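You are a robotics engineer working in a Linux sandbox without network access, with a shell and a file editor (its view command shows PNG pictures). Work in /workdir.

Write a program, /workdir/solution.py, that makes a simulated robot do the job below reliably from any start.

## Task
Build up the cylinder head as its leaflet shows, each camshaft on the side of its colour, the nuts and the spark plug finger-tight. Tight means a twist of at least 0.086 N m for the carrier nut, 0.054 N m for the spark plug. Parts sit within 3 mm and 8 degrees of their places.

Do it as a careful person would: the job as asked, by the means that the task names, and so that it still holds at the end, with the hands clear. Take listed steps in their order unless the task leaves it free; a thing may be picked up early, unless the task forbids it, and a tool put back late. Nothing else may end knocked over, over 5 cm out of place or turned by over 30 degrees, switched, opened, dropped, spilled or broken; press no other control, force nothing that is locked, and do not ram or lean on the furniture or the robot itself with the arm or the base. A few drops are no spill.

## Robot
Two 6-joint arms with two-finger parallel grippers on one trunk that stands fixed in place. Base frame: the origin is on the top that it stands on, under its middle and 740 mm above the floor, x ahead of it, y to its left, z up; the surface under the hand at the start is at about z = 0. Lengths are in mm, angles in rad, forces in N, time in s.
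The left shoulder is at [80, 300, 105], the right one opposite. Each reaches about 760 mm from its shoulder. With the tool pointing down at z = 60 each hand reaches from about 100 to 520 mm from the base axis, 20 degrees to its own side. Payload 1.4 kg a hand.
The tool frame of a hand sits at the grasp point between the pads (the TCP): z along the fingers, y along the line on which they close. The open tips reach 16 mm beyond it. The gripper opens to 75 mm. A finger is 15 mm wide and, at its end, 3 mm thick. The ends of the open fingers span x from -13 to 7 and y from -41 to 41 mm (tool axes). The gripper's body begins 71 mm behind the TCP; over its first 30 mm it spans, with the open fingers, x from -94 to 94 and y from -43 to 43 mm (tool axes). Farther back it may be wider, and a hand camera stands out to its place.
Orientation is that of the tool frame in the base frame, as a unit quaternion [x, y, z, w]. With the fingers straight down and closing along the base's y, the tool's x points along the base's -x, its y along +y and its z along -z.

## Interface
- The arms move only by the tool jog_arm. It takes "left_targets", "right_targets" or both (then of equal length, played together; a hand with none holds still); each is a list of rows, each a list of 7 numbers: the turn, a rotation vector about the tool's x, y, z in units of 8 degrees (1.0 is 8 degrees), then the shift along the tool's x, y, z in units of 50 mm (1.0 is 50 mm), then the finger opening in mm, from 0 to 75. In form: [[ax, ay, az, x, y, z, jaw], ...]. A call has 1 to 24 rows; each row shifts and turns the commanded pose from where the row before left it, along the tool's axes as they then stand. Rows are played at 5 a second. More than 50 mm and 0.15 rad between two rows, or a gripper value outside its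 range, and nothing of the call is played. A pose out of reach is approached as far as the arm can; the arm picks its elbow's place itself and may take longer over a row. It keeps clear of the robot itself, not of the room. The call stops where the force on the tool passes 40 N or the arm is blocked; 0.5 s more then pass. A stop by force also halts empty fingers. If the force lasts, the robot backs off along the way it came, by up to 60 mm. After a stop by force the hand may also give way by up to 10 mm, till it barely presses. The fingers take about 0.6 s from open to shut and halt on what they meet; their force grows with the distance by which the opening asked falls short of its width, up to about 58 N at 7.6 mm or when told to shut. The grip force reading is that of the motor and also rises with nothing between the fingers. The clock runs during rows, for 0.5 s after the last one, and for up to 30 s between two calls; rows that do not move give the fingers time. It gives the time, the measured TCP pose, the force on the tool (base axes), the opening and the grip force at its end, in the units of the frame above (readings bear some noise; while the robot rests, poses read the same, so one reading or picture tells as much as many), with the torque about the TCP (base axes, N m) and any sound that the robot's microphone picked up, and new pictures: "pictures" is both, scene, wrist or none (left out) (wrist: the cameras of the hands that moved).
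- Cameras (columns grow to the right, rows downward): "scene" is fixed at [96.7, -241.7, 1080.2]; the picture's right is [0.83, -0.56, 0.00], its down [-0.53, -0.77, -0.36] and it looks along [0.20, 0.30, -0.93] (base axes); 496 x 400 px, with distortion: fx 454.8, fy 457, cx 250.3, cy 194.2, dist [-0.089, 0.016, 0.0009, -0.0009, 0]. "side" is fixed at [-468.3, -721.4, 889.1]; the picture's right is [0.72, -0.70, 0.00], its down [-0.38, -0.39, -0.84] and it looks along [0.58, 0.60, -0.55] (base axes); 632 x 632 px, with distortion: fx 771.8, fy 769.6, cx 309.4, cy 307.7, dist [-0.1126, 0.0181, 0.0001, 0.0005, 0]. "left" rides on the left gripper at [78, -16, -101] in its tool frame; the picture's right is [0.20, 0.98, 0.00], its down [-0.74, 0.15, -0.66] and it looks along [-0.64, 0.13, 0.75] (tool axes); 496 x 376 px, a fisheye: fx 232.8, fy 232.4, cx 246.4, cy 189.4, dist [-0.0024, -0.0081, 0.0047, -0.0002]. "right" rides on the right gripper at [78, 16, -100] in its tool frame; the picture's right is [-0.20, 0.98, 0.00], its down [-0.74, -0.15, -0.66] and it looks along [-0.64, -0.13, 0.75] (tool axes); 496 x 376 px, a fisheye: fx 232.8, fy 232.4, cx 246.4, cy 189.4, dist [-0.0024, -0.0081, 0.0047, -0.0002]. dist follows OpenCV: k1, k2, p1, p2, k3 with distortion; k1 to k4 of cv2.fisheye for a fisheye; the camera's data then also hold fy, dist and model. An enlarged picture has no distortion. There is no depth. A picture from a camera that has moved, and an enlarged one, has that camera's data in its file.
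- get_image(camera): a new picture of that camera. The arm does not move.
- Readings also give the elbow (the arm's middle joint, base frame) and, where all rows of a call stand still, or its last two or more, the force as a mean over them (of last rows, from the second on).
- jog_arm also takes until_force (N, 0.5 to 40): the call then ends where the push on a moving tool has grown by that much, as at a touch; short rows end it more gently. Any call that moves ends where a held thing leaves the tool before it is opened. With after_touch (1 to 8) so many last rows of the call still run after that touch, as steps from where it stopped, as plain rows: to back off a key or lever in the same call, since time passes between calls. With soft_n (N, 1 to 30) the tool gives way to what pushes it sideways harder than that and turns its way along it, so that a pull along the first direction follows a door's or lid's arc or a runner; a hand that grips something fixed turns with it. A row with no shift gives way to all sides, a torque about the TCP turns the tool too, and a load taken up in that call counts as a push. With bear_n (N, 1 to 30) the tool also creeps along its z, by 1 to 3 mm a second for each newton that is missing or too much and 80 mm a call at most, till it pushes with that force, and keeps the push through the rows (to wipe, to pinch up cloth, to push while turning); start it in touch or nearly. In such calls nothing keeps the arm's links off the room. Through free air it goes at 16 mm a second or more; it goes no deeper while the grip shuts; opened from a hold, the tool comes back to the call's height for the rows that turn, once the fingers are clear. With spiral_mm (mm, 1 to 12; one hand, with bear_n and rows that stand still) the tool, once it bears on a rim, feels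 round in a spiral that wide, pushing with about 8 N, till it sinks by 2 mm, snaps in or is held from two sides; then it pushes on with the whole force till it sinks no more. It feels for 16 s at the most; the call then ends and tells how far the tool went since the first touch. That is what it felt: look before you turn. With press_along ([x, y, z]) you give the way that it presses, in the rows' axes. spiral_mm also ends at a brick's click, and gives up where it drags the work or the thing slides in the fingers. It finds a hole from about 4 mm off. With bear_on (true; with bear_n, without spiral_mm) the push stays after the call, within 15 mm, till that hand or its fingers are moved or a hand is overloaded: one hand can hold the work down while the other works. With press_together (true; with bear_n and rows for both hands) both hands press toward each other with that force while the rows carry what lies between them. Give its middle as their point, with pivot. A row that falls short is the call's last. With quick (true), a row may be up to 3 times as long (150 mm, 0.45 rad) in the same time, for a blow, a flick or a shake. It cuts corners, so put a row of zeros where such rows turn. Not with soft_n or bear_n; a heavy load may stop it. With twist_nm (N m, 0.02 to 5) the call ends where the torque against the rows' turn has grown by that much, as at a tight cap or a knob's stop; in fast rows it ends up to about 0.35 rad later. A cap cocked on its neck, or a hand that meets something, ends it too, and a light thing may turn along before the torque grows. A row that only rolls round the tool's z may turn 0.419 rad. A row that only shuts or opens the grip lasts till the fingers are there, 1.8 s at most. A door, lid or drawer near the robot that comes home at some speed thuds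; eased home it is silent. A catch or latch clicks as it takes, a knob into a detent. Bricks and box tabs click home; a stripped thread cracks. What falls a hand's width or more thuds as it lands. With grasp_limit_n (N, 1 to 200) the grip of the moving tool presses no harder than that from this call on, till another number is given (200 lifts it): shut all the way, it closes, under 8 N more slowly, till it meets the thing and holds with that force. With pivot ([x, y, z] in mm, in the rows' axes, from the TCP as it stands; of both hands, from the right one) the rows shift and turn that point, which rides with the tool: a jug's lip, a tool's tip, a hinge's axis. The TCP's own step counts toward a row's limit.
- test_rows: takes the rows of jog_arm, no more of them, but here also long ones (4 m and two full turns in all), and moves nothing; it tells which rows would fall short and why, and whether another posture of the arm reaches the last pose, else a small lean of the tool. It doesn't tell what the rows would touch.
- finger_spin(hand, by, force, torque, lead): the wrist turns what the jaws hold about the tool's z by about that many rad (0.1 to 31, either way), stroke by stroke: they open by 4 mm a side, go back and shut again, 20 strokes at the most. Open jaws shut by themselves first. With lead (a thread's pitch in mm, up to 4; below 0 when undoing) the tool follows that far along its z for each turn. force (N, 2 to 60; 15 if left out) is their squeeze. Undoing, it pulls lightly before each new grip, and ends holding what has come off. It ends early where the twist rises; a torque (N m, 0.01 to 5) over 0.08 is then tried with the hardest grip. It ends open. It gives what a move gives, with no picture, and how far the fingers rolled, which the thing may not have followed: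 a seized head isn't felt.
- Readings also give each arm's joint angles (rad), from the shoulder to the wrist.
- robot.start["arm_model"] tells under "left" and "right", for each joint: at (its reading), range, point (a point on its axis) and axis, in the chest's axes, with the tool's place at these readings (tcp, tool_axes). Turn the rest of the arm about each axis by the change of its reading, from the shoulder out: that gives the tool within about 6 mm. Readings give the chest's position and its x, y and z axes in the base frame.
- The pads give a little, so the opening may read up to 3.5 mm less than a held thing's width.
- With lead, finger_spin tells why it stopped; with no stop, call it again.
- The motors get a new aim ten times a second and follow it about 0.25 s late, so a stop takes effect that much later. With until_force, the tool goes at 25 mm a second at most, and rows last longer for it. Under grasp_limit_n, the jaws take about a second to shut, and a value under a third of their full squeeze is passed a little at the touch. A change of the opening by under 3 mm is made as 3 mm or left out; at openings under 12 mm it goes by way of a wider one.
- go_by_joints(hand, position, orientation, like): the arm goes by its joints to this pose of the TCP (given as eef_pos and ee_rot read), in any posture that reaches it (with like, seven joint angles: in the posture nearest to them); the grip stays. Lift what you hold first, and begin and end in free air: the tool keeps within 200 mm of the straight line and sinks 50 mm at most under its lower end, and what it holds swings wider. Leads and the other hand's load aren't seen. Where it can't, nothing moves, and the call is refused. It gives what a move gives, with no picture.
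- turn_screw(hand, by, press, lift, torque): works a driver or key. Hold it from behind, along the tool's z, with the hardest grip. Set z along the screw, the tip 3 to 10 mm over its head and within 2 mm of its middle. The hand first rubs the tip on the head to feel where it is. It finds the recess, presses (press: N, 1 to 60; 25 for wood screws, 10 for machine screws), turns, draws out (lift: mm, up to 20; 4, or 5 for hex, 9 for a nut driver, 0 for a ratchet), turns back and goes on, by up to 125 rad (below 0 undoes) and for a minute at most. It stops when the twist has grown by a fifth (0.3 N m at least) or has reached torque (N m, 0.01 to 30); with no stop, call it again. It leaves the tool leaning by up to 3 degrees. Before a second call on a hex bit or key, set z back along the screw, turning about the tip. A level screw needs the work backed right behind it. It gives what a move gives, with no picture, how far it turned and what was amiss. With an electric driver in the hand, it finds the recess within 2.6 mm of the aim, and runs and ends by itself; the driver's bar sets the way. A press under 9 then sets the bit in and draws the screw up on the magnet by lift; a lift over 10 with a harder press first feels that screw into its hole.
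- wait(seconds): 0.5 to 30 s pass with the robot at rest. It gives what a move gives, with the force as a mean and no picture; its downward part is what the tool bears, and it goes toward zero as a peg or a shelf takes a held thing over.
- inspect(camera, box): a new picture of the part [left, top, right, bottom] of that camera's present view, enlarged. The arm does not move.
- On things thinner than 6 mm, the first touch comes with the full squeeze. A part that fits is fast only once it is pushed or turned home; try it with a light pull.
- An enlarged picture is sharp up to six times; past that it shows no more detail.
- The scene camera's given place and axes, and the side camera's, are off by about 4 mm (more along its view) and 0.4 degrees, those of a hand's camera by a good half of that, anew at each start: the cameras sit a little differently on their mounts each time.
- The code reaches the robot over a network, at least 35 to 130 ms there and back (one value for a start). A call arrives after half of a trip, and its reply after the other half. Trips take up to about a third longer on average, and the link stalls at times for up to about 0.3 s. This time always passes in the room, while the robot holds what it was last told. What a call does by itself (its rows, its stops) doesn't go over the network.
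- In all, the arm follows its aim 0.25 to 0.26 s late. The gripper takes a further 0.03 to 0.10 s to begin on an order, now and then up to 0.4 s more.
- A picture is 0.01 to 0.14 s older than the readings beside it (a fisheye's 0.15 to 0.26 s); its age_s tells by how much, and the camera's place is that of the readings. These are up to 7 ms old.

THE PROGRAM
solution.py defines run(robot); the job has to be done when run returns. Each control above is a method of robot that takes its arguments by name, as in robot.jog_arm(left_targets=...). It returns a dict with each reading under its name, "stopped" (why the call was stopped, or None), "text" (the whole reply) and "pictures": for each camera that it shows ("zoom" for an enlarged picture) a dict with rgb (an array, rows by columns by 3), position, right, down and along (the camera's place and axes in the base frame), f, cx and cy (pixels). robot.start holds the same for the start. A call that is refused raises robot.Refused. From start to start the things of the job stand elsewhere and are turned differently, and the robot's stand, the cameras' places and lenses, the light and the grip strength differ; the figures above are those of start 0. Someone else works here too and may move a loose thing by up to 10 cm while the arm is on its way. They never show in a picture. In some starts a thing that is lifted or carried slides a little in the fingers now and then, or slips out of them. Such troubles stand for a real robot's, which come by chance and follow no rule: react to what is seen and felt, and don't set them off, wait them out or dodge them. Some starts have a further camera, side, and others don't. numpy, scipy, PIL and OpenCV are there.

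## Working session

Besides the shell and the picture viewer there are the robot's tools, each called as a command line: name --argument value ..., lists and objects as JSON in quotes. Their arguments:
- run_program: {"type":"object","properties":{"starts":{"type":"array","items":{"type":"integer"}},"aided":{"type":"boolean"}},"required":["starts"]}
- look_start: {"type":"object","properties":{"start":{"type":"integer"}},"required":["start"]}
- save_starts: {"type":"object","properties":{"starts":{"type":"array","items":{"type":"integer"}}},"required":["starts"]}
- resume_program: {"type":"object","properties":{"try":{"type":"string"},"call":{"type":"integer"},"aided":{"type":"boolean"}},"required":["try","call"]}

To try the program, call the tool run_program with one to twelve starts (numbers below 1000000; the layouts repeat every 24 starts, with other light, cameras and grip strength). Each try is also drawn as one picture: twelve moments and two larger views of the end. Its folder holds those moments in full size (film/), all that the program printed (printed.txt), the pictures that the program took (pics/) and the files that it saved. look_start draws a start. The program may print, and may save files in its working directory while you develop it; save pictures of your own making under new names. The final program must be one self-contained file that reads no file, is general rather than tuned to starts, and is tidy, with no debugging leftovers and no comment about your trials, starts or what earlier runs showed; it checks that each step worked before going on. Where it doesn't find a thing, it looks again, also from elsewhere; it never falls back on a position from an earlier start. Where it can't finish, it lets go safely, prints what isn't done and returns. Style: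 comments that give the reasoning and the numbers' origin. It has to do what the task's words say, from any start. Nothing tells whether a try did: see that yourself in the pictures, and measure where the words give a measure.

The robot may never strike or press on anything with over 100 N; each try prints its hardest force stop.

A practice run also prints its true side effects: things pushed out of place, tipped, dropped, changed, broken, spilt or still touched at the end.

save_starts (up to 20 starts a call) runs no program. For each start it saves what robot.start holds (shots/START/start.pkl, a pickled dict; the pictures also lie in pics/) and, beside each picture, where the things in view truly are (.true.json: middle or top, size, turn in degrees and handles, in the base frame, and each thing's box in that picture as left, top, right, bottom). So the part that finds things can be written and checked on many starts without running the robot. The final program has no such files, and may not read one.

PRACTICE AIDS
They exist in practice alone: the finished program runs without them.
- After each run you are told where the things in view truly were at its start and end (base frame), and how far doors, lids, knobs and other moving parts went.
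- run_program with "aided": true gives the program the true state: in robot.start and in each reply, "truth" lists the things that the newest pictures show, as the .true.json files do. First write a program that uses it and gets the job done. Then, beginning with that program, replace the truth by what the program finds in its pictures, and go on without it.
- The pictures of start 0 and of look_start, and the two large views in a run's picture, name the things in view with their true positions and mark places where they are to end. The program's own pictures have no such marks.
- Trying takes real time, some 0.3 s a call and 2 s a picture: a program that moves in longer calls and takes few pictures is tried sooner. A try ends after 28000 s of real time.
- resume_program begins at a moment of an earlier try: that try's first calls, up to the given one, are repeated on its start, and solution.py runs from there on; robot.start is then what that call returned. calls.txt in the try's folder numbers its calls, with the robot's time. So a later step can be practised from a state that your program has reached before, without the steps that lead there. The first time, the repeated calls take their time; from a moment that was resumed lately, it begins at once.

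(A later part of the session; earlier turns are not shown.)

```bash
cd /workdir; cat src/55_kinds.py src/65_world.py src/75_closeup.py
```

```text
# ---------------------------------------------------------------------------
# The kinds of parts: how each can lie, how it can be held, how it is seated.
# ---------------------------------------------------------------------------
SPINS = [rot_z(k * 15 * DEG) for k in range(24)]
ANY_SPIN = [(0.0, T) for T in SPINS]
# Far off, the fingers have to lean outward; close to the arm's foot, inward.
PITCHES = (0.1, 0.25, 0.4, 0.55, 0.7, 0.85, -0.1, -0.3, -0.45, -0.6, -0.75)


class Grasp:
    """The tool's pose in a part's frame, the width it closes on, and how much less it is liked.

    One that comes at the part askew turns into the grasp closed, as the jaws square the part to themselves.
    """

    def __init__(self, T, width, cost=0.0, closed=None):
        self.pose, self.width, self.cost, self.closed = T, width, cost, closed or self


def pinch(floor, pitch):
    """A pinch across y, the fingers pitched toward x, their lowest corner at the height floor."""
    return tool_down((0, 0, floor + BLADE_FRONT * abs(math.sin(pitch))), 0, pitch) @ shift(z=-TIP_Z)


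def upright_grasps(floor, width):
    return [Grasp(pinch(floor, pitch), width, 3 * (pitch - 0.2) ** 2) for pitch in PITCHES]


def rolled(degrees, height=9.0):
    """A carrier's turn about its length, which is a bar 18 mm square."""
    return shift(z=height) @ rot_x(degrees * DEG) @ shift(z=-height)


def carrier_grasps():
    """Pinches of the middle, from any face. One that has fallen over is held high, to leave room to topple it.

    Where a carrier lies close beside the head, the hand has to lean away from that.
    """
    grasps = upright_grasps(4.0, 18.0)
    for face in (0, 90, 180, -90):
        for plain in upright_grasps(11.5 if face else 8.0, 18.0):
            square = Grasp(rolled(face) @ plain.pose, 18.0, plain.cost)
            grasps += [square] * bool(face)
            grasps += [Grasp(rolled(face) @ rolled(roll, 13) @ plain.pose, 18.0, plain.cost + 2 + abs(roll) / 5, square)
                       for roll in (15, -15, 25, -25)]
    return grasps


def corner_grasps(grasps):
    """Pinches of a nut by its corners, for where the hand has no room to face two flats."""
    return [Grasp(rot_z(yaw * DEG) @ flat.pose, 14.8, flat.cost + abs(yaw) / 10)
            for flat in grasps for yaw in (0, 10, -10, 20, -20, 30)]


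def camshaft_grasps(depth=7.0, pitches=(0.0, 0.2, 0.4), slides=(0.0,)):
    """Pinches of a lobe to a depth past the axis, from any side of it and with the camera toward either end."""
    grasps = []
    # The jaws meet the base circle, or one of them the nose's very end. From its flank they may squeeze it round.
    plain, flanks = (0, 12, 22, 32, 80, 90, 100, 148, 164, 180), (46, 62, 115, 130)
    for angle in sorted({wrap(side * angle, 360) for angle in plain + flanks for side in SIGNS}):
        roll = angle * DEG
        nose = -LOBE_RISE * math.sin(roll)
        low, high = min(-LOBE_BASE, nose - LOBE_NOSE), max(LOBE_BASE, nose + LOBE_NOSE)
        floor = -depth if high - low < 2 * LOBE_BASE + 0.1 else min(-depth, LOBE_RISE * math.cos(roll) - 3.5)
        for y, slide, side, pitch in itertools.product((VALVE_Y, -VALVE_Y), slides, SIGNS, pitches):
            T = rot_y(roll) @ shift((low + high) / 2, y + slide) @ rot_z(side * np.pi / 2) @ pinch(floor, pitch)
            # The lobe nearer the sprocket is at the centre of mass; held by the other, the shaft tips.
            cost = abs(pitch) + (y < 0) * 5 + (high - low - 2 * LOBE_BASE) / 5 + 6 * (abs(angle) in flanks)
            grasps.append(Grasp(T, high - low, cost + abs(slide) / 4))
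    return grasps


class Kind:
    """What all parts of a kind share.

    shape, outline  a fine and a quick model
    least           the share of their edges that a picture must bear out; shiny steel shows fewer
    turns           those that leave a part as it was
    seatings        the (cost, turn) with which it may sit in its seat
    entry           how far above that seat it first meets the head
    drop            from how far above it may be let go, to slide home by itself
    thread          how far it screws down, and its pitch
    rests, falls    the ways in which it is laid out, and further ones in which it may land
    """

    def __init__(self, name, count, shape, outline, least, middle, grasps=(), turns=(np.eye(4),), seatings=(),
                 entry=0.0, drop=1.8, thread=None):
        self.name, self.count, self.shape, self.outline, self.least = name, count, shape, outline, least
        self.middle, self.radius = np.array(middle, float), norm(shape.corners - middle).max()
        self.grasps, self.turns, self.seatings, self.entry, self.thread = grasps, turns, seatings, entry, thread
        self.drop, self.long = drop, self.radius > 50
        self.rests, self.falls = [], []
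        self.last_resorts = []                    # further grasps, for a part that lies in a tight spot

    def rest(self, turn=np.eye(4), period=0, raised=0.0, fallen=False):
        """Add a way to lie, which looks the same again after period degrees about the vertical."""
        corners = apply(turn, self.shape.corners)
        x, y, _ = apply(turn, self.middle)
        (self.falls if fallen else self.rests).append(
            (shift(-x, -y, raised - corners[:, 2].min()) @ turn, period * DEG))
        return self


TAPPET = Kind("tappet", 4, tappet_shape(1.5), tappet_shape(2.5), 0.5, (0, 0, 11), upright_grasps(14.0, 26.0),
              SPINS, ANY_SPIN, 17.5, 6.0).rest()
PLUG = Kind("spark plug", 1, plug_shape(1.5), plug_shape(2.5), 0.42, (0, 0, 36), upright_grasps(47.0, 10.6),
            SPINS, ANY_SPIN, 10.8, thread=(6.0, 1.0)).rest(raised=11.0)
DOWEL = Kind("dowel", 2, dowel_shape(1.0), dowel_shape(1.5), 0.6, (0, 0, 12), upright_grasps(13.5, 10.0),
             SPINS, ANY_SPIN, 11.0, 4.5).rest()
CARRIER = Kind("carrier", 2, carrier_shape(2.0), carrier_shape(4.0), 0.6, (0, 0, 9), carrier_grasps(),
               SPINS[::12], ANY_SPIN[::12], 31.0, 4.5).rest(period=180)
CARRIER.rest(rolled(90), 360, 1.1, fallen=True).rest(rolled(180), 180, fallen=True)
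NUT = Kind("nut", 4, nut_shape(1.0), nut_shape(1.5, chamfers=False), 0.5, (0, 0, 5.5), upright_grasps(3.2, 12.8),
           SPINS[::4], ANY_SPIN, 13.0, thread=(8.1, 1.25)).rest(period=60)
NUT.last_resorts = corner_grasps(NUT.grasps)
# Top-heavy on the flat floor of its saddles, a camshaft rolls a millimetre, or 6 degrees, to one side. So it
# is laid against the side that it leans to, and midway between the stops of its two collars.
CAMSHAFT_LEAN = shift(-0.3, -0.3) @ rot_y(-2.5 * DEG)
CAMSHAFT = Kind("camshaft", 2, camshaft_shape(2.0), camshaft_shape(4.0, any_roll=True), 0.32, (0, 9, 0),
                camshaft_grasps(), seatings=[(0.0, CAMSHAFT_LEAN)], entry=8.5, drop=2.2)
CAMSHAFT.rest(rot_x(6.6 * DEG), period=360)
CAMSHAFT.last_resorts = camshaft_grasps(4.0, (-0.25, 0.1, 0.35, 0.6, 0.8), (0, -5, 5))
CAMSHAFT_ANY_ROLL = camshaft_shape(2.0, any_roll=True)
RACK = Kind("camshaft rest", 1, rack_shape(3.0), rack_shape(5.0), 0.55, (0, 0, 10)).rest(period=180)
RACK_SLOTS = [turn @ shift(x, 0, 34) for turn in SPINS[::12] for x in (-42, 42)]
STAND = Kind("plug stand", 1, stand_shape(2.0), stand_shape(4.0), 0.55, (0, 0, 12)).rest(period=180)
KINDS = (CAMSHAFT, RACK, CARRIER, STAND, PLUG, TAPPET, NUT, DOWEL)         # the largest first
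SURE_MERIT = 0.1                                  # how far over its kind's least a find is beyond doubt


class Part(Thing):
    def __init__(self, kind, T, merit, colour, fallen):
        super().__init__(kind.shape, T)
        self.kind, self.colour = kind, colour
        self.merit = merit                        # the share of all its edges that were seen as it was found
        # Print, and the corners of other things, can pass faintly for a small part that stands alone.
        self.sure = kind not in (TAPPET, DOWEL, NUT) or merit > kind.least + SURE_MERIT
        self.checked = self.seated = self.tight = False       # checked: measured against its seat
        self.tries = self.misses = 0              # how often it was gone for, and did not go in
        self.sought = False                       # since it was struck off
        self.origin = None                        # where it was last taken up
        self.askew = fallen or kind is CAMSHAFT   # whether it may lie any way, not just flat on the table

    @property
    def middle(self):
        return apply(self.pose, self.kind.middle)


class World:
    """What is known of the bench: the head, and the parts, loose or seated."""

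    def __init__(self, bench, arms):
        self.bench, self.head, self.parts = bench, bench.head, []
        self.trunk = Shape(8.0)                   # the arms' feet, and the mast, which leans back
        self.trunk.prism(np.eye(4), 56, 0, 60)
        self.trunk.prism(rot_y(-11 * DEG), 40, 0, 500)
        for arm in arms:
            self.trunk.prism(shift(*arm.base[:2]), 44, 0, 150)
        # Places where a part may lie, and how likely each is to hold one that has not been seen.
        places = grid(np.arange(-300, 321, 20), np.arange(-360, 321, 20), PLATE_TOP + 1).reshape(-1, 3)
        places = apply(self.head, places[HEAD.distance(places) > 0.5])
        places = places[bench.free(places, -8) & (self.trunk.distance(places) > 5) & (places[:, 0] > 20)]
        top = apply(self.head, grid(np.arange(-60, 61, 20), np.arange(-60, 61, 20), STUD_TOP + 7)).reshape(-1, 3)
        self.places, self.chances = np.vstack([places, top]), np.r_[np.ones(len(places)), np.zeros(len(top))]
        self.lost = []                            # parts that were struck off, of kinds that are still lacking
        self.faint, self.surveys = [], 0          # finds not yet believed, and the surveys since all was known
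        self.failures = []                        # poses of a tool at which a step went wrong

    def space(self, without=None):
        things = [Thing(HEAD, self.head), Thing(self.trunk, np.eye(4))] + [p for p in self.parts if p is not without]
        return Space(things, self.bench.blocks)

    def screens(self, without=None):
        fixed = self.bench.fittings + [(self.trunk, np.eye(4)), (HEAD, self.head)]
        return fixed + [(p.shape, p.pose) for p in self.parts if p is not without]

    def landmark(self, kinds):
        """The shape that tells where the head is, with its seated parts of some kinds, and what may hide it."""
        shape, screens = HEAD, self.bench.fittings + [(self.trunk, np.eye(4))]
        for part in self.parts:
            if part.seated and part.kind in kinds:
                shape = shape.joined(part.kind.outline, inv(self.head) @ part.pose)
            else:
                screens.append((part.shape, part.pose))
        return shape, screens

    def loose(self, kind, colour=None):
        return [p for p in self.parts if p.kind is kind and colour in (None, p.colour) and not p.seated]

    def lacks(self, kind, colour=None):
        known = [p.colour for p in self.parts if p.kind is kind]
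        return len(known) < kind.count and not (kind is CAMSHAFT and colour in known)

    def on_head(self, points):
        local = apply(inv(self.head), points)
        return (np.abs(local[..., :2]).max(axis=-1) < PLATE_HALF) & (local[..., 2] > DECK_TOP)

    def lose(self, part):
        """Strike off a part that is not where it was thought. Pushed or dropped, it has seldom gone far."""
        # The plug is only found by its stand, which may have been moved with it.
        self.parts = [p for p in self.parts if p is not part and not (part.kind is PLUG and p.kind is STAND)]
        # One that was only ever seen faintly may not have been there at all; then the search goes on as before.
        if part.sure and not self.lost:
            self.chances = 0.05 * (self.places[:, 2] < DECK_TOP)
        near = np.exp(-0.5 * (norm(self.places[:, :2] - part.middle[:2]) / 90) ** 2) * (1.0 if part.sure else 0.1)
        near *= self.places[:, 2] < part.middle[2] + DECK_TOP
        # A place where it was sought in vain before counts for less each time.
        self.chances = np.maximum(self.chances, near * 0.5 ** sum(norm(p.middle - part.middle) < 40 for p in self.lost))
        self.lost.append(part)

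    def fits_in(self, part):
        """Whether a part that was just seen stands clear of all that is known, and so is not one of them."""
        return all((other.seated or other.shape.distance(apply(inv(other.pose), part.middle[None]))[0] > 3)
                   and (other.kind is not part.kind or norm(other.middle - part.middle) > 14) for other in self.parts)

    def believes(self, part):
        """A faint find counts only after a search for a better one, and the later where one has misled before."""
        mistakes = sum(not p.sure and norm(p.middle - part.middle) < 15 for p in self.lost)
        return part.sure or part.merit > part.kind.least + SURE_MERIT * (1 + mistakes - self.surveys / 4)

    def guesses(self, view, masked, kind):
        """Lists of poses at which to try for a part in a view, given its masked copies."""
        lost = [p for p in self.lost if p.kind is kind]
        high = any(p.middle[2] > DECK_TOP for p in lost)      # it may have fallen onto the head
        if high:
            yield [lost[0].pose] + [self.head @ seat for other, _, seat in STEPS if other is kind]
        if kind is PLUG:
            # From above it is just some rings; but it can only stand in one of the stand's bosses.
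            # A stand that is partly hidden may have been placed a boss too far.
            yield [stand.pose @ shift(x, 0, 11) for stand in self.loose(STAND) for x in (0, -38, 38, -76, 76)]
            return
        if kind is CAMSHAFT:
            yield [rack.pose @ slot for rack in self.loose(RACK) for slot in RACK_SLOTS]
        rests = kind.rests + kind.falls * bool(lost)
        yield likely_poses(masked[int(kind.long)], kind, rests)
        if kind.long and high:
            yield likely_poses(view.masked(2, self.on_head, WALL_TOP + 12), kind,
                               [(shift(z=WALL_TOP - 8) @ T, period) for T, period in rests])

    def survey(self, views):
        """Add the missing parts that some views show. Large things come first, for they hide small ones."""
        own = [view.screens for view in views]
        masked, faint = {}, []
        for view, screens in zip(views, own):
            view.screens = screens + self.screens()
            masked[view] = [view.masked(shrink, lambda points: self.bench.free(points, -30)) for shrink in (1, 2)]
            seen = view.inside(view.project(self.places), 20) & view.unhidden(self.places)
            # At under 1.5 pixels to the millimetre, small parts are more and more often overlooked.
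            self.chances[seen] *= np.interp(view.scale(self.places[seen]), (0.5, 1.5), (0.9, 0.15))
        for kind in filter(self.lacks, KINDS):
            found = [p for p in self.faint if p.kind is kind]
            fallen = kind.long and any(p.kind is kind for p in self.lost)
            for view, screens in zip(views, own):
                view.screens = screens + self.screens()
                for guesses in self.guesses(view, masked[view], kind):
                    found += sweep(view, kind, guesses, self.bench, fallen)
            for part in sorted(found, key=lambda p: -p.merit):
                if self.lacks(kind, part.colour) and self.fits_in(part):
                    (self.parts if self.believes(part) else faint).append(part)
                    log(" found" if self.believes(part) else " faint", kind.name, part.colour or "", part.middle.round(), part.merit)  # DEV
                elif self.fits_in(part): log(" spare", kind.name, part.colour or "", part.middle.round(), part.merit)  # DEV
            self.rest_camshafts()
        self.faint = [p for p in faint if self.lacks(p.kind) and self.fits_in(p)]
        self.surveys = (self.surveys + 1) * any(map(self.lacks, KINDS))

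    def rest_camshafts(self):
        """From afar a camshaft's height hardly shows; one that seems to lie in the rest's V-blocks does."""
        for part, rack, slot in itertools.product(self.loose(CAMSHAFT), self.loose(RACK), RACK_SLOTS):
            T = rack.pose @ slot
            if not part.tries and norm((T - part.pose)[:2, 3]) < 25 and T[:3, 1] @ part.pose[:3, 1] > 0.97:
                part.pose = T

    def discount(self, places):
        """Places that were tried for count for less, even if they were not seen, so that the search moves on."""
        self.chances[norm(self.places[:, None] - places).min(axis=1) < 1] *= 0.6

    def likeliest(self):
        """The places round the one where a missing part most likely lies, and their chances."""
        near = norm(self.places[:, None] - self.places) < 95
        chosen = near[np.argmax(near @ self.chances)]
        return self.places[chosen], self.chances[chosen]


# ---------------------------------------------------------------------------
# Close looks at one part.
# ---------------------------------------------------------------------------
def camshaft_roll(T):
    """How far a camshaft's noses are rolled away from straight up."""
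    return math.atan2(-T[2, 0], T[2, 2])


def carrier_roll(T):
    """How many degrees a carrier is rolled away from lying on its nearest face."""
    return wrap(math.atan2(T[2, 1], T[2, 2]) / DEG, 90)


def best_of(view, shape, poses, covariance, reaches, count):
    """Of a row of poses, fit those that a view bears out better than their neighbours; the best (support, pose)."""
    scores = np.array([view.support(shape, T, 0.55)[0] for T in poses])
    tops = np.flatnonzero((scores >= np.roll(scores, 1)) & (scores >= np.roll(scores, -1)))
    fits = [fit(view, shape, poses[k], covariance(poses[k]), reaches) for k in tops[np.argsort(-scores[tops])[:count]]]
    log("   best", [(round(camshaft_roll(P) / DEG), round(view.support(shape, P)[0], 2)) for P in fits]) if count > 4 else 0  # DEV
    return max(((view.support(shape, T)[0], T) for T in fits), key=lambda f: f[0])


def leanings(T, kind, turns, tips, rises):
    """A pose turned about the vertical, tipped along its length and raised, in all ways (degrees, mm)."""
    length = T[:3, int(kind is CAMSHAFT)]
    frame = shift(*apply(T, kind.middle)) @ rot_z(math.atan2(length[1], length[0]))
    return [shift(z=rise) @ frame @ rot_z(turn * DEG) @ rot_y(tip * DEG) @ inv(frame) @ T
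            for turn, tip, rise in itertools.product(turns, tips, rises)]


def locate(view, kind, T, reach, askew, on_head):
    """A part within reach of where it is thought to lie, turned any way: its support and pose."""
    height = 5.0 if askew and reach > 6 else 2.0
    tilt = 0.05 if kind is CAMSHAFT or on_head and kind is not NUT else 0.005
    # A round part shows no turn; a nut's is sought in steps, a long part's is known to a few degrees.
    turn = 0.2 if kind is NUT else 0.05 if kind.long else 1e-3

    # A camshaft may have rolled. A fallen carrier lies on one of its faces, but one end may be propped up.
    own = np.diag([0, 0, 0, 0, 0.2, 0] if kind is CAMSHAFT else [0, 0, 0, 0, 0.05 * askew, 0.05 * askew]) ** 2
    if kind is CARRIER and askew:
        T = T @ rolled(-carrier_roll(T))

    def covariance(P):
        return lying_doubt(P, kind, 4, height, tilt, turn) + own

    def best(guesses, reach, keep):
        if kind is not CAMSHAFT:
            return search(view, kind.shape, guesses, reach, covariance, kind.middle, keep=keep)[0]
        axes = search(view, CAMSHAFT_ANY_ROLL, guesses, reach, covariance, kind.middle, keep=keep)[:keep // 4]
        return max((best_of(view, kind.shape, [axis @ rot_y(a * DEG) for a in range(0, 360, 2)], covariance,
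                            NARROWING[1:], 10) for _, axis in axes), key=lambda found: found[0])

    first = kind.long and reach > 6
    if kind is NUT:
        guesses = [T @ rot_z(a * DEG) for a in range(-24, 25, 12)]
    else:
        guesses = leanings(T, kind, (0, -3, 3)[:1 + 2 * first], (0, -4.5)[:1 + (first and kind is CAMSHAFT)], [0])
    found = best(guesses, reach, 4)
    if found[0] < min(kind.least + 0.2, 0.72):
        # The hand may be farther off in height than is usual, and a long part may lean on something.
        guesses = (leanings(T, kind, (-10, -5, 0, 5, 10), (-14, -7, 0, 7, 14), (-4, 10)) if first
                   else [shift(z=z) @ P for P in guesses for z in (-6, 6)])
        if first and kind is CARRIER and askew:
            guesses += [P @ rolled(face) for P in guesses for face in (90, -90)]
        other = best(guesses, reach + 4, 12 if first else 4)
        found = other if other[0] > found[0] + 0.05 else found
    if kind is CARRIER and askew:
        # It looks much the same on any of its faces; but on the studs it cannot lie on its side.
        for P in [found[1] @ rolled(face) for face in ((180,) if on_head else (90, 180, -90))]:
            P = fit(view, kind.shape, P, covariance(P), NARROWING)
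            log("   faces", found[0], view.support(kind.shape, P)[0])  # DEV
            found = max(found, (view.support(kind.shape, P)[0] - 0.015, P), key=lambda f: f[0])
    return found


def locate_held(arm):
    """The held part's support, its pose in the tool frame, and the support of the pose that it had.

    Between flat pads it can only slide along them and tip about the line on which they close.
    A picture hardly tells how far off it is, so a slide straight down is believed most readily.
    """
    kind, tool = arm.part.kind, arm.pose
    expected, across = tool @ arm.hold, tool[:3, 1]
    view = arm.look(apply(expected, kind.middle), kind.radius + 10)
    view.screens = view.screens[:1]
    down = unit(across * across[2] - EZ)
    pads = pose(np.c_[np.cross(across, down), across, down], apply(tool, (0, 0, 10)))
    own = np.diag([0, 0, 0, 0, 0.01 * (kind is CAMSHAFT), 0.01 * (kind is NUT)])
    # A lobe's nose may be on either side of the middle, and a long part shows its slant well.
    aside, slant = (1.0, 0.02) if kind.long else (0.3, 0.005)

    def covariance(sideways, tip):
        return lambda T: doubt(T, [sideways, aside, 3, slant, tip, slant], pads) + own

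    slid = [shift(*down * length) @ expected for length in np.arange(-5, 10, 0.5)]
    support, T = best_of(view, kind.shape, slid, covariance(0.6, 0.015),
                         (1.5, 1.0) * bool(kind.long) + (0.8, 0.6, 0.4, 0.3), 4)
    # A small part that was pushed against the rim of its seat may have tipped a long way.
    tips = (0, -5, 5) + (-14, 14, -24, 24) * (arm.part.misses > 0 and not kind.long)
    tipped = [pads @ rot_y(a * DEG) @ inv(pads) @ expected for a in tips]
    other = search(view, kind.shape, tipped, 9, covariance(2, 0.06), kind.middle, False, 6)[0]
    log("   loose", support, other[0], to_step(inv(T) @ other[1]) * [1, 1, 1, 57, 57, 57])  # DEV
    if other[0] > support + 0.08:
        support, T = other
    if kind is CAMSHAFT:                          # the jaws may have squeezed it round
        other = best_of(view, kind.shape, [T @ rot_y(a * DEG) for a in range(-40, 41, 2)], covariance(0.6, 0.015),
                        NARROWING[1:], 4)
        log("   rolled", support, other[0], to_step(inv(T) @ other[1])[4] / DEG)  # DEV
        if other[0] > support + 0.04:
            support, T = other
    show(view, [(kind.shape, T)], f"held {support:.2f}", kind.name, expected, tool)  # DEV
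    return support, inv(tool) @ T, view.support(kind.shape, expected)[0]


def offset(part, seat):
    """A part's shift from a seat, in the seat's axes, and its angle to it."""
    rel = inv(seat) @ part.pose
    if part.kind.long:
        return rel[:3, 3], min(norm(to_step(rel @ turn)[3:]) for turn in part.kind.turns)
    return rel[:3, 3], angle_between(rel[:3, 2], EZ)
```

```bash
cd /workdir/runs/050_start84; grep -n -E "STEP|TROUBLE|deliver|fetch|confirm|DROP|drop" log.txt | sed -n 20,120p | cut -c1-200
```

```text
162:219  fetch spark plug [428. 102. 47.] left grasp 1 1.78 3.25
169:228  deliver seat 1.42 120.00 -0.04
187:254   confirm spark plug [0.76 -0.04 5.58] 1.09
255:358   confirm spark plug [-0.03 0.36 -0.62] 0.44
257:358 STEP 5 dowel
258:358  fetch dowel [486. 303. 12.] left grasp 0 1.42 3.55
265:369  deliver seat 2.30 0.00 -0.05
281:393   confirm dowel [0.04 -0.07 -0.16] 0.01
283:393 STEP 6 dowel
284:394  fetch dowel [268. 171. 12.] left grasp 0 0.54 2.85
291:404  deliver seat 2.47 0.00 -0.05
305:425   confirm dowel [-0.05 0.23 -0.21] 0.12
307:425 STEP 7 camshaft
308:425  fetch camshaft [482. 607. 34.] left grasp 167 3.17 10.61
318:438  deliver seat 2.15 0.00 -2.55
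322:440 TROUBLE the left arm was stopped: the held thing left the tool (injected)
337:471  fetch camshaft [483. 547. 32.] left grasp 167 5.98 14.90
342:477 TROUBLE the left arm cannot reach along a line
343:478  fetch camshaft [481. 549. 33.] left grasp 149 4.34 22.76
349:490 TROUBLE the fingers did not close on the camshaft as planned
350:491  fetch camshaft [483. 548. 35.] left grasp 154 3.77 26.62
360:502  deliver seat 3.58 0.00 -2.55
378:527   confirm camshaft [-0.12 0.12 -0.52] 10.91
379:527  fetch camshaft [402. 385. 98.] left grasp 145 4.63 20.26
390:540  deliver [482. 598. 34.] 2.63 0.00 24.02
402:558  fetch camshaft [484. 588. 34.] left grasp 157 2.79 5.89
416:571  deliver seat 3.00 0.00 -2.55
434:601   confirm camshaft [-0.59 -0.1 -0.34] 11.30
435:601  fetch camshaft [401. 385. 98.] left grasp 169 4.21 19.91
446:612  deliver [484. 597. 34.] 2.74 0.00 12.14
458:631  fetch camshaft [483. 590. 34.] left grasp 157 2.67 5.77
471:640  deliver seat 3.55 0.00 -2.55
489:660   confirm camshaft [-0.41 -0.27 -0.37] 6.74
490:660  fetch camshaft [401. 384. 98.] left grasp 167 7.23 16.15
501:672  deliver seat 4.03 0.00 -2.55
524:727   confirm camshaft [0.57 0.62 -0.46] 10.76
525:727  fetch camshaft [402. 385. 98.] left grasp 145 4.08 19.73
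536:738  deliver [483. 599. 34.] 2.64 0.00 24.25
549:758  fetch camshaft [484. 588. 34.] left grasp 157 2.80 5.90
559:772  deliver seat 3.15 0.00 -2.55
577:796   confirm camshaft [-0.7 -0.38 -0.4 ] 10.93
578:796  fetch camshaft [401. 384. 98.] left grasp 169 4.40 20.09
589:808  deliver [484. 597. 34.] 2.77 0.00 12.36
601:826  fetch camshaft [483. 589. 34.] left grasp 157 2.68 5.77
614:841  deliver seat 3.73 0.00 -2.55
633:866   confirm camshaft [-0.74 0.5 -0.33] 11.07
634:866  fetch camshaft [401. 385. 98.] left grasp 169 4.21 19.86
645:878  deliver [484. 598. 34.] 2.72 0.00 12.41
658:895  fetch camshaft [483. 589. 34.] left grasp 157 2.67 5.76
672:907  deliver seat 4.41 0.00 -2.55
691:937   confirm camshaft [-0.64 -0.31 -0.39] 9.94
692:937  fetch camshaft [401. 384. 98.] left grasp 168 4.35 19.68
703:949  deliver [483. 598. 34.] 2.68 0.00 12.42
```

```bash
cd /workdir; cat w/dev.py; cat src/25_models.py | sed -n 1,204p
```

```text
"""development wrapper: logging, overlays, snapshots"""
import sys,pickle,time,os,io,re,glob,traceback
sys.path.insert(0,'/workdir/w')
os.environ.setdefault('OMP_NUM_THREADS','1')
import numpy as np,cv2,viz,sol
cv2.setNumThreads(1)
np.set_printoptions(precision=1,suppress=True,linewidth=200)
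class Rec:
    def __init__(s,robot): s.r=robot;s.start=robot.start;s.Refused=robot.Refused;s.n=0;s.clock=0;s.f=open('rec.pkl','wb');s.wait=0;s.truth=None
    def __getattr__(s,name):
        def call(**k):
            if _D.get('at') and s.n-_D['at']>LIMIT and name=='test_rows' and not J[0].arm.part: _D['at']=0;raise sol.Impasse('limit')
            s.n+=1;t=time.time();cut=name=='jog_arm' and inject(k)
            try:
                r=getattr(s.r,name)(**k)
                if cut: r=dict(r);r['stopped']='the held thing left the tool (injected)'
            except s.r.Refused as e: log('REFUSED',name,str(e)[:200]);raise
            s.wait+=time.time()-t;s.clock=r.get('clock',s.clock)
            pickle.dump((s.n,name,k,{a:b for a,b in r.items() if a!='pictures'}),s.f);s.f.flush()
            if r.get('truth'): s.truth=r['truth'];J[0] and note(s.truth)
            if r.get('stopped') : log('STOPPED',r['stopped'])
            if name!='test_rows':
                for l in r['text'].split('\n'):
                    if re.search('sound|hear|thud|click|crack|reach|short',l): log('TEXT',l[:200])
            return r
        return call
DROP={};_D={'part':None,'left':0,'done':set()}
def inject(k):
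    """practice only: open the jaws part way through a carry"""
    job=J[0];arm=job and job.arm
    if not arm or not arm.part or arm.part.kind.name not in DROP: return False
    key=(arm.part.kind.name,_D.get('step',len(job.done)))
    if key in _D['done']: return False
    if _D['part']!=key:
        rng=np.random.default_rng([number(),SEED,key[1]]);_D['part']=key;_D['left']=rng.uniform(*DROP[key[0]])
    name=arm.name+'_targets';rows=k[name]
    for j,row in enumerate(rows):
        _D['left']-=50*np.linalg.norm(row[3:6])
        if _D['left']<0:
            _D['done'].add(key);_D['at']=R[0].n;more=rows[j+1:j+2]
            k[name]=(rows[:j+1]+[[*r[:6],60.] for r in more]+[[0]*6+[60.]]*2+[[0]*6+[0.]]*2)[-24:] if j<19 else rows[:j-4]+[[0]*6+[60.]]*2+[[0]*6+[0.]]*2
            log('INJECT',key,arm.pose[:3,3]);return True
    return False
SEED=0;LIMIT=1e9
R=[None];N=[0];F=[None];T0=time.time()
def fmt(a): return f'{a:.2f}' if isinstance(a,(float,np.floating)) else re.sub(r'\s+',' ',str(a)).replace('[ ','[') if not isinstance(a,str) else a
def log(*a):
    if a[0]=='  paint': return
    if F[0] is None: F[0]=open('log.txt','w')
    F[0].write(f'{R[0].n if R[0] else 0} '+' '.join(map(fmt,a))+'\n');F[0].flush()
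def show(view,items,label='',*more):
    os.makedirs('dbg',exist_ok=True);n=R[0].n
    cv2.imwrite(f'dbg/{n:04d}_{label.split()[0]}.jpg',viz.draw(view,items,1.2,f'{n} {label}'),[1,85])
    pickle.dump((dict(rgb=cv2.imencode('.png',view.rgb)[1],f=view.f,cx=view.centre[0],cy=view.centre[1]),view.camera,[T for _,T in items],label,more,[(shname(sh),T) for sh,T in view.screens if shname(sh)],R[0].truth,J[0].world.head),open(f'dbg/{n:04d}.pkl','wb')) if KEEP and label.split()[0] in KEEP else None
KEEP=()
def shname(sh):
    if sh is sol.HEAD: return 'HEAD'
    for k in sol.KINDS:
        if sh is k.shape: return k.name
    for a in J[0].arms:
        if sh is sol.hand_shape(round(a.gap)): return round(a.gap)
def getview(f):
    pic,cam,Ts,label,more,scr,truth,head=pickle.load(open(f,'rb'));pic['rgb']=cv2.imdecode(pic['rgb'],1)
    K={k.name:k.shape for k in sol.KINDS};K['HEAD']=sol.HEAD
    v=sol.View(pic,cam,[(K[n] if isinstance(n,str) else sol.hand_shape(n),T) for n,T in scr])
    v.T,v.label,v.more,v.truth,v.head,v.file=Ts[0],label,more,truth,head,f
    return v
NAMES={'tappet':('bucket tappet',(0,0,11)),'spark plug':('spark plug',(0,0,36.5)),'dowel':('dowel pin',(0,0,12)),'carrier':('cam carrier',(0,0,9)),'nut':('carrier nut',(0,0,5.5)),'camshaft':('t camshaft',(0,9,0))}
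J=[None]
def true(kind,T):
    """true less believed middle, both relative to the head, and true/believed tilt"""
    t=R[0].truth
    if not t: return ''
    t=t['things'] if isinstance(t,dict) else t
    if kind.name not in NAMES: return ''
    name,mid=NAMES[kind.name];head=J[0].world.head
    real=min([(365,80),(365,130),(365,380)],key=lambda h:sol.norm(h-head[:2,3]))
    if sol.norm(real-head[:2,3])>30: real=head[:2,3]
    p=sol.apply(sol.inv(head)@T,mid);c=[x for x in t if name in x['name']]
    if not c: return 'T?'
    x=min(c,key=lambda x:sol.norm(np.array(x['centre'])-(*real,0)-p));q=np.array(x['centre'])-(*real,0)
    return f"| T {fmt(q)} off {fmt((q-p).round(1))} tilt {x['tilt']}/{np.degrees(np.arccos(min(1,T[2,2]))):.0f}"
sol.true=true
def stuck(arm,goal,space):
    os.makedirs('snap',exist_ok=True);J[0].stuck=(arm,goal,space)
    for a in J[0].arms: a.reply={k:v for k,v in a.reply.items() if k!='pictures'}
    dump(J[0],f'snap/stuck{R[0].n}.pkl');del J[0].stuck
sol.stuck=stuck
sol.log,sol.show=log,show
def table(robot):
    t={'robot':robot}
    for k in sol.KINDS: t[k.name]=k;t[k.name+'.shape']=k.shape
    return t
def dump(job,name):
    ids={id(v):k for k,v in table(job.robot).items()};ids.update({id(s):('step',i) for i,s in enumerate(sol.STEPS)})
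    class P(pickle.Pickler):
        def persistent_id(s,o): return ids.get(id(o))
    with open(name,'wb') as f: P(f).dump((job,job.robot.n))
def load(name,robot):
    t=table(robot)
    class U(pickle.Unpickler):
        def persistent_load(s,k): return sol.STEPS[k[1]] if isinstance(k,tuple) else t[k]
    job,n=U(open(name,'rb')).load()
    if job.world:
        for k,v in dict(failures=[],faint=[],surveys=0).items(): job.world.__dict__.setdefault(k,v)
        for p in job.world.parts+job.world.lost: p.__dict__.setdefault('sure',True)
    return job,n
def snap(job):
    os.makedirs('snap',exist_ok=True)
    for a in job.arms: a.reply={k:v for k,v in a.reply.items() if k!='pictures'}
    dump(job,f'snap/{job.robot.n}.pkl');log('SNAP',f'clock {job.robot.clock:.0f} real {time.time()-T0:.0f} cpu {time.process_time():.0f}')
def start(robot,resume=None):
    r=R[0]=Rec(robot)
    if not resume:
        pickle.dump(robot.start,open('start.pkl','wb'));return sol.Job(r)
    run=os.path.dirname(os.path.dirname(resume));r.start=pickle.load(open(run+'/start.pkl','rb'));pickle.dump(r.start,open('start.pkl','wb'))
    job,r.n=load(resume,r);return job
LAST={}
def note(t):
    t=t['things'] if isinstance(t,dict) else t
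    for x in t:
        if 'cam carrier' in x['name'] and _D.get('at') and not any(a.part for a in J[0].arms) and (key:=(*x['centre'],x['tilt'])) not in _D['done']: _D['done'].add(key);log('    TRUEC',x['centre'],x['yaw'],x['tilt'])
        if 't camshaft' in x['name']:
            v=(x['tilt'],)
            if LAST.get(x['name'],(0,))!=v and x['centre'][2]<100 and x['centre'][2]>96 and not any(a.part and a.part.kind is sol.CAMSHAFT for a in J[0].arms): log('    TRUE',x['name'][:4],x['centre'],x['tilt']);LAST[x['name']]=v
def final(): return str(LAST)
def number(): return int(re.search(r'start(\d+)',os.getcwd())[1])
def main(robot,resume=None,steps=15,only=None,drop={},seed=0,keep=(),limit=1e9):
    global SEED,KEEP,LIMIT
    LIMIT=limit
    DROP.update(drop);SEED=seed;KEEP=keep or KEEP
    job=J[0]=start(robot,resume)
    try:
        if not resume:
            job.begin();snap(job)
            import dettest;log('SURVEY',dettest.compare(job.world,number()))
        for k in only or ():
            _D['step']=k;_D['at']=0
            try: job.install(sol.STEPS[k])
            except sol.Impasse as e:
                log('IMPASSE',str(e));print('IMPASSE',k,str(e)[:80]);_D['at']=0;job.persist(job.leave,4)
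                if str(e)!='limit': break
                job.world.parts=[p for p in job.world.parts if not (p.kind is sol.STEPS[k][0] and p.tries and not p.seated)]
            snap(job)
        while len(job.done)<steps and not only:
            job.install(sol.STEPS[len(job.done)]);snap(job)
        msg='END ok'
    except Exception as e: msg='END FAIL '+(str(e) if isinstance(e,(sol.Trouble,sol.Impasse)) else traceback.format_exc()[-700:])
    _D['at']=0
    if steps==15: log('LEAVE',job.persist(job.leave,4))
    log('FINAL',final());log(msg);print(msg,len(job.done),f'calls {job.robot.n} real {time.time()-T0:.0f} cpu {time.process_time():.0f}')
_load=load
def load(name,robot):
    job,n=_load(name,robot)
    if job.world:
        w=job.world
        if not hasattr(w,'lost'):
            new=sol.World(w.bench,job.arms);w.places,w.chances,w.lost=new.places,new.chances,[]
        for p in w.parts+[a.part for a in job.arms if a.part]: p.__dict__.setdefault('checked',p.seated);p.__dict__.setdefault('askew',p.kind is sol.CAMSHAFT);p.__dict__.setdefault('sought',False)
    return job,n

# ---------------------------------------------------------------------------
# The kit, measured from enlarged pictures. The head's frame lies on the table
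# under the spark plug, x toward the INLET label, y toward the sprockets.
# ---------------------------------------------------------------------------
PLATE_HALF, PLATE_TOP, DECK_TOP = 88.0, 10.0, 60.0
VALVE_X, VALVE_Y, GUIDE_TOP, VALVE_TOP = 38.0, 19.0, 75.0, 79.3
BOSS_TOP = 73.0
WALL_Y, WALL_TOP = 52.0, 98.0
STUD_X, STUD_TOP = 61.0, 129.0
LOBE_BASE, LOBE_NOSE, LOBE_RISE = 13.55, 6.05, 13.9     # two radii, and how far their centres are apart
SIGNS = (-1, 1)


def head_shape():
    s = Shape(3.0)
    s.solids.append(Solid([(a * x, b * y, z) for a in SIGNS for b in SIGNS for z in (0, PLATE_TOP)
                           for x, y in ((PLATE_HALF, 82), (82, PLATE_HALF))]))
    s.box((-73, -62, 0), (73, 62, DECK_TOP))
    s.cylinder(np.eye(4), 12.8, DECK_TOP, BOSS_TOP, (False, True))
    s.arc(shift(z=BOSS_TOP), 5.3)
    saddle = 10.35
    for a in SIGNS:
        s.line((a * PLATE_HALF, -78, 9.4), (a * PLATE_HALF, 78, 9.4))
        s.line((-78, a * PLATE_HALF, 9.4), (78, a * PLATE_HALF, 9.4))
        s.line(*[(a * x, y, DECK_TOP) for x, y in ((59, -25), (59, 25), (71, 25), (71, -25), (59, -25))])
        y0, y1 = a * WALL_Y - 8, a * WALL_Y + 8
        s.arc(shift(0, a * WALL_Y, WALL_TOP), 5.45)
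        s.box((-71, y0, DECK_TOP), (71, y1, WALL_TOP - saddle))
        for x0, x1 in ((-71, -VALVE_X - saddle), (saddle - VALVE_X, VALVE_X - saddle), (VALVE_X + saddle, 71)):
            s.box((x0, y0, DECK_TOP), (x1, y1, WALL_TOP))
            s.line(*[(x, y, WALL_TOP) for x, y in ((x0, y0), (x1, y0), (x1, y1), (x0, y1), (x0, y0))])
        for b in SIGNS:
            s.prism(shift(b * 77, a * 77), 7.5, PLATE_TOP, 16, 6)
            s.cylinder(shift(b * STUD_X, a * WALL_Y), 3.85, WALL_TOP, STUD_TOP, (False, True))
            for y in (y0, y1):
                s.arc(shift(b * VALVE_X, y, WALL_TOP) @ rot_x(np.pi / 2), saddle, np.pi, 2 * np.pi)
            valve = shift(b * VALVE_X, a * VALVE_Y)
            s.cylinder(valve, 17.3, DECK_TOP, GUIDE_TOP, (False, True))
            s.arc(valve @ shift(z=GUIDE_TOP), 13.4)
            s.cylinder(valve, 9.45, VALVE_TOP - 3, VALVE_TOP, (False, True))
    return s


def tappet_shape(spacing):
    """Origin under the open end."""
    s = Shape(spacing)
    s.cylinder(np.eye(4), 13.0, 0, 21.4)
    s.arc(shift(z=22), 12.5)
    return s


def dowel_shape(spacing):
    s = Shape(spacing)
    s.cylinder(np.eye(4), 5.0, 1.0, 22.8)
    for z in (0, 24):
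        s.arc(shift(z=z), 3.8)
    s.prism(np.eye(4), 3.7, 0, 24)
    return s


def nut_shape(spacing, chamfers=True):
    """Origin under the flange, two corners of the hexagon on x. Without chamfers, one rim stands for each."""
    s = Shape(spacing)
    s.arc(shift(z=11), 4.85)
    if not chamfers:
        s.cylinder(np.eye(4), 8.1, 0, 1.6)
        s.extrusion(np.eye(4), polygon(7.4, 6), 1.6, 10.4)
        return s
    for radius, z in ((8.3, 0.3), (8.15, 1.5), (7.7, 2.0), (4.23, 10.4)):
        s.arc(shift(z=z), radius)
    s.prism(np.eye(4), 8.2, 0, 1.5, 16)
    s.extrusion(np.eye(4), polygon(7.5, 6), 2.3, 10.4)
    top = [(x, y, 11) for x, y in polygon(6.8, 6)]
    s.line(*top, top[0])
    return s


def plug_shape(spacing):
    """Origin at the end of the thread. The hexagon may stand any way, so it has no edges here."""
    s = Shape(spacing)
    s.cylinder(np.eye(4), 4.95, 0, 12.2, (True, False))
    s.cylinder(np.eye(4), 7.5, 12.2, 21.7, (True, False))
    s.prism(np.eye(4), 9.1, 21.7, 30.5)
    s.prism(np.eye(4), 5.3, 30.5, 65)
    s.cylinder(np.eye(4), 5.3, 35, 61, (False, False))
    for z in (39.75, 41.65):                     # the green ring
        s.arc(shift(z=z), 5.42)
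    s.cylinder(np.eye(4), 3.0, 65.6, 72.6, (True, False))
    s.arc(shift(z=73), 2.6)
    return s


def carrier_shape(spacing):
    """Origin under the dowel hole, x along the bar."""
    s = Shape(spacing)
    length, width, top, saddle = 69.7, 7.92, 18.0, 10.4
    s.box((-length, -width, 0), (length, width, top))
    s.line(*[(a * length, b * width, top) for a, b in ((1, 1), (1, -1), (-1, -1), (-1, 1), (1, 1))])
    for z in (0, top):
        for x, radius in ((-STUD_X, 4.65), (0, 5.55), (STUD_X, 4.65)):
            s.arc(shift(x, 0, z), radius)
    for a in SIGNS:
        for x in (VALVE_X - saddle, VALVE_X + saddle, length):
            s.line((a * x, -width, 0), (a * x, width, 0))
        for x in (9.0, 52.4):                    # where the machined pads end
            s.line(*[(a * x, b * width, z) for b, z in ((-1, 0), (-1, top), (1, top), (1, 0), (-1, 0))])
        for y in (-width, width):
            s.arc(shift(a * VALVE_X, y) @ rot_x(np.pi / 2), saddle, 0, np.pi)
            s.line((a * length, y, 0), (a * (VALVE_X + saddle), y, 0))
            s.line((0, y, 0), (a * (VALVE_X - saddle), y, 0))
    return s


def camshaft_shape(spacing, any_roll=False):
    """Origin midway between the journals, y toward the sprocket, z toward the lobes' noses.

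    With any_roll it has only those edges that stay as it rolls about its axis.
    """
    s = Shape(spacing)
    axis = rot_x(-np.pi / 2) @ rot_z(-np.pi / 2)
    for radius, y0, y1 in ((8.1, -63.3, 70.3), (9.8, -60.7, -42.7), (8.4, -5.6, 5.9),
                           (12.35, 40.8, 42.5), (9.85, 43.4, 60.8), (12.35, 61.9, 63.6)):
        s.cylinder(axis, radius, y0, y1)
    base, nose, rise = LOBE_BASE, LOBE_NOSE, LOBE_RISE
    flank = np.arccos((base - nose) / rise)
    lobe = [(base * np.cos(a), base * np.sin(a)) for a in np.linspace(flank, 2 * np.pi - flank, 14)]
    lobe += [(rise + nose * np.cos(a), nose * np.sin(a)) for a in np.linspace(-flank, flank, 7)]
    for y in (-VALVE_Y, VALVE_Y):
        s.cylinder(axis, base, y - 6, y + 6.3, (any_roll, any_roll))
        if not any_roll:
            s.extrusion(axis, lobe, y - 6, y + 6.3, uprights=False)
    s.prism(axis, 7.5, 75.4, 80.4)
    if any_roll:
        s.cylinder(axis, 24.0, 70.3, 75.4)
        return s
    s.prism(axis, 25.5, 70.3, 75.4, 26)
    for y in (70.3, 75.4):
        for a, b in polygon(14.8, 4, np.pi / 4):
            s.arc(axis @ shift(a, b, y), 3.9)
        for tooth, side in itertools.product(range(26), SIGNS):
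            s.line(*apply(axis @ rot_z(np.pi / 2 + tooth * np.pi / 13), [(22.4, side * 1.9, y), (25.9, side * 0.5, y)]))
    bolt = apply(axis, [(a, b, 80.4) for a, b in polygon(6.9, 6, np.pi / 2)])
    s.line(*bolt, bolt[0])
    return s


def rectangle(half_x, half_y):
    return [(-half_x, -half_y), (half_x, -half_y), (half_x, half_y), (-half_x, half_y)]


def rack_shape(spacing):
    """The camshafts' rest: a plate with four V-blocks."""
    s = Shape(spacing)
    s.extrusion(np.eye(4), rectangle(66, 66), 0, 6, uprights=False)
    for a, b, c in itertools.product(SIGNS, repeat=3):
        s.extrusion(shift(a * 42, b * 52) @ rot_x(np.pi / 2),
                    [(0, 6), (c * 17, 6), (c * 17, 31), (c * 11, 31), (0, 19.5)], -6, 6)
    return s


def stand_shape(spacing):
    """The spark plug's stand: two plates with three bosses."""
    s = Shape(spacing)
    s.extrusion(np.eye(4), rectangle(56, 19), 0, 6, uprights=False)
    s.extrusion(np.eye(4), rectangle(52, 15), 6, 11, uprights=False)
    for x in (-38, 0, 38):
        s.cylinder(shift(x), 11.6, 11, 23, (False, True))
        s.arc(shift(x, 0, 23), 5.4)
    return s


# The fingers are flat blades. Each row is a height (tool z), how far the blade reaches back
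# there (tool x) and its thickness; the front edge stays at x = 6.6.
TIP_Z, BLADE_FRONT = 15.5, 6.6
TIPS = np.array([0, 0, TIP_Z])
BLADE = ((TIP_Z, -6.5, 2.4), (-10, -28.5, 6.9), (-31, -52, 15.5), (-46, -82, 22), (-62, -94, 23))


@lru_cache(maxsize=None)
def hand_shape(gap):
    """The gripper at an opening, in its tool frame."""
    s = Shape(1.5)
    for side in SIGNS:
        def place(x, out, z):
            return x, side * (gap / 2 + out), z
        for rows in zip(BLADE, BLADE[1:]):
            s.solids.append(Solid([place(x, out, z) for z, back, thick in rows
                                   for x in (back, BLADE_FRONT) for out in (0, thick)]))
        s.line(place(6.7, 2.13, 14.8), place(6.7, 6.5, -8.2))
        s.line(place(6.7, 9.15, -17.2), place(6.7, 18.95, -39.2))
        s.line(place(-5, 0, TIP_Z), place(5, 0, TIP_Z))
        s.line(place(-6.7, 0, 14.8), place(-25.3, 0, -9.2))
    s.box((-96, -44, -101), (10, 44, -60))
    s.box((-80, -36, -260), (-8, 36, -101))
    return s


@lru_cache(maxsize=None)
def camera_solid(name):
    """The hand's camera and its stalk, which stand out on the tool's +x side."""
    y = -16 if name == "left" else 16
    cube = [(78 + a, y + b, -105 + c) for a in (-18, 18) for b in (-18, 18) for c in (-18, 18)]
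    return Solid(cube + [(-20, b, c) for b in (-10, 10) for c in (-101, -125)])
```

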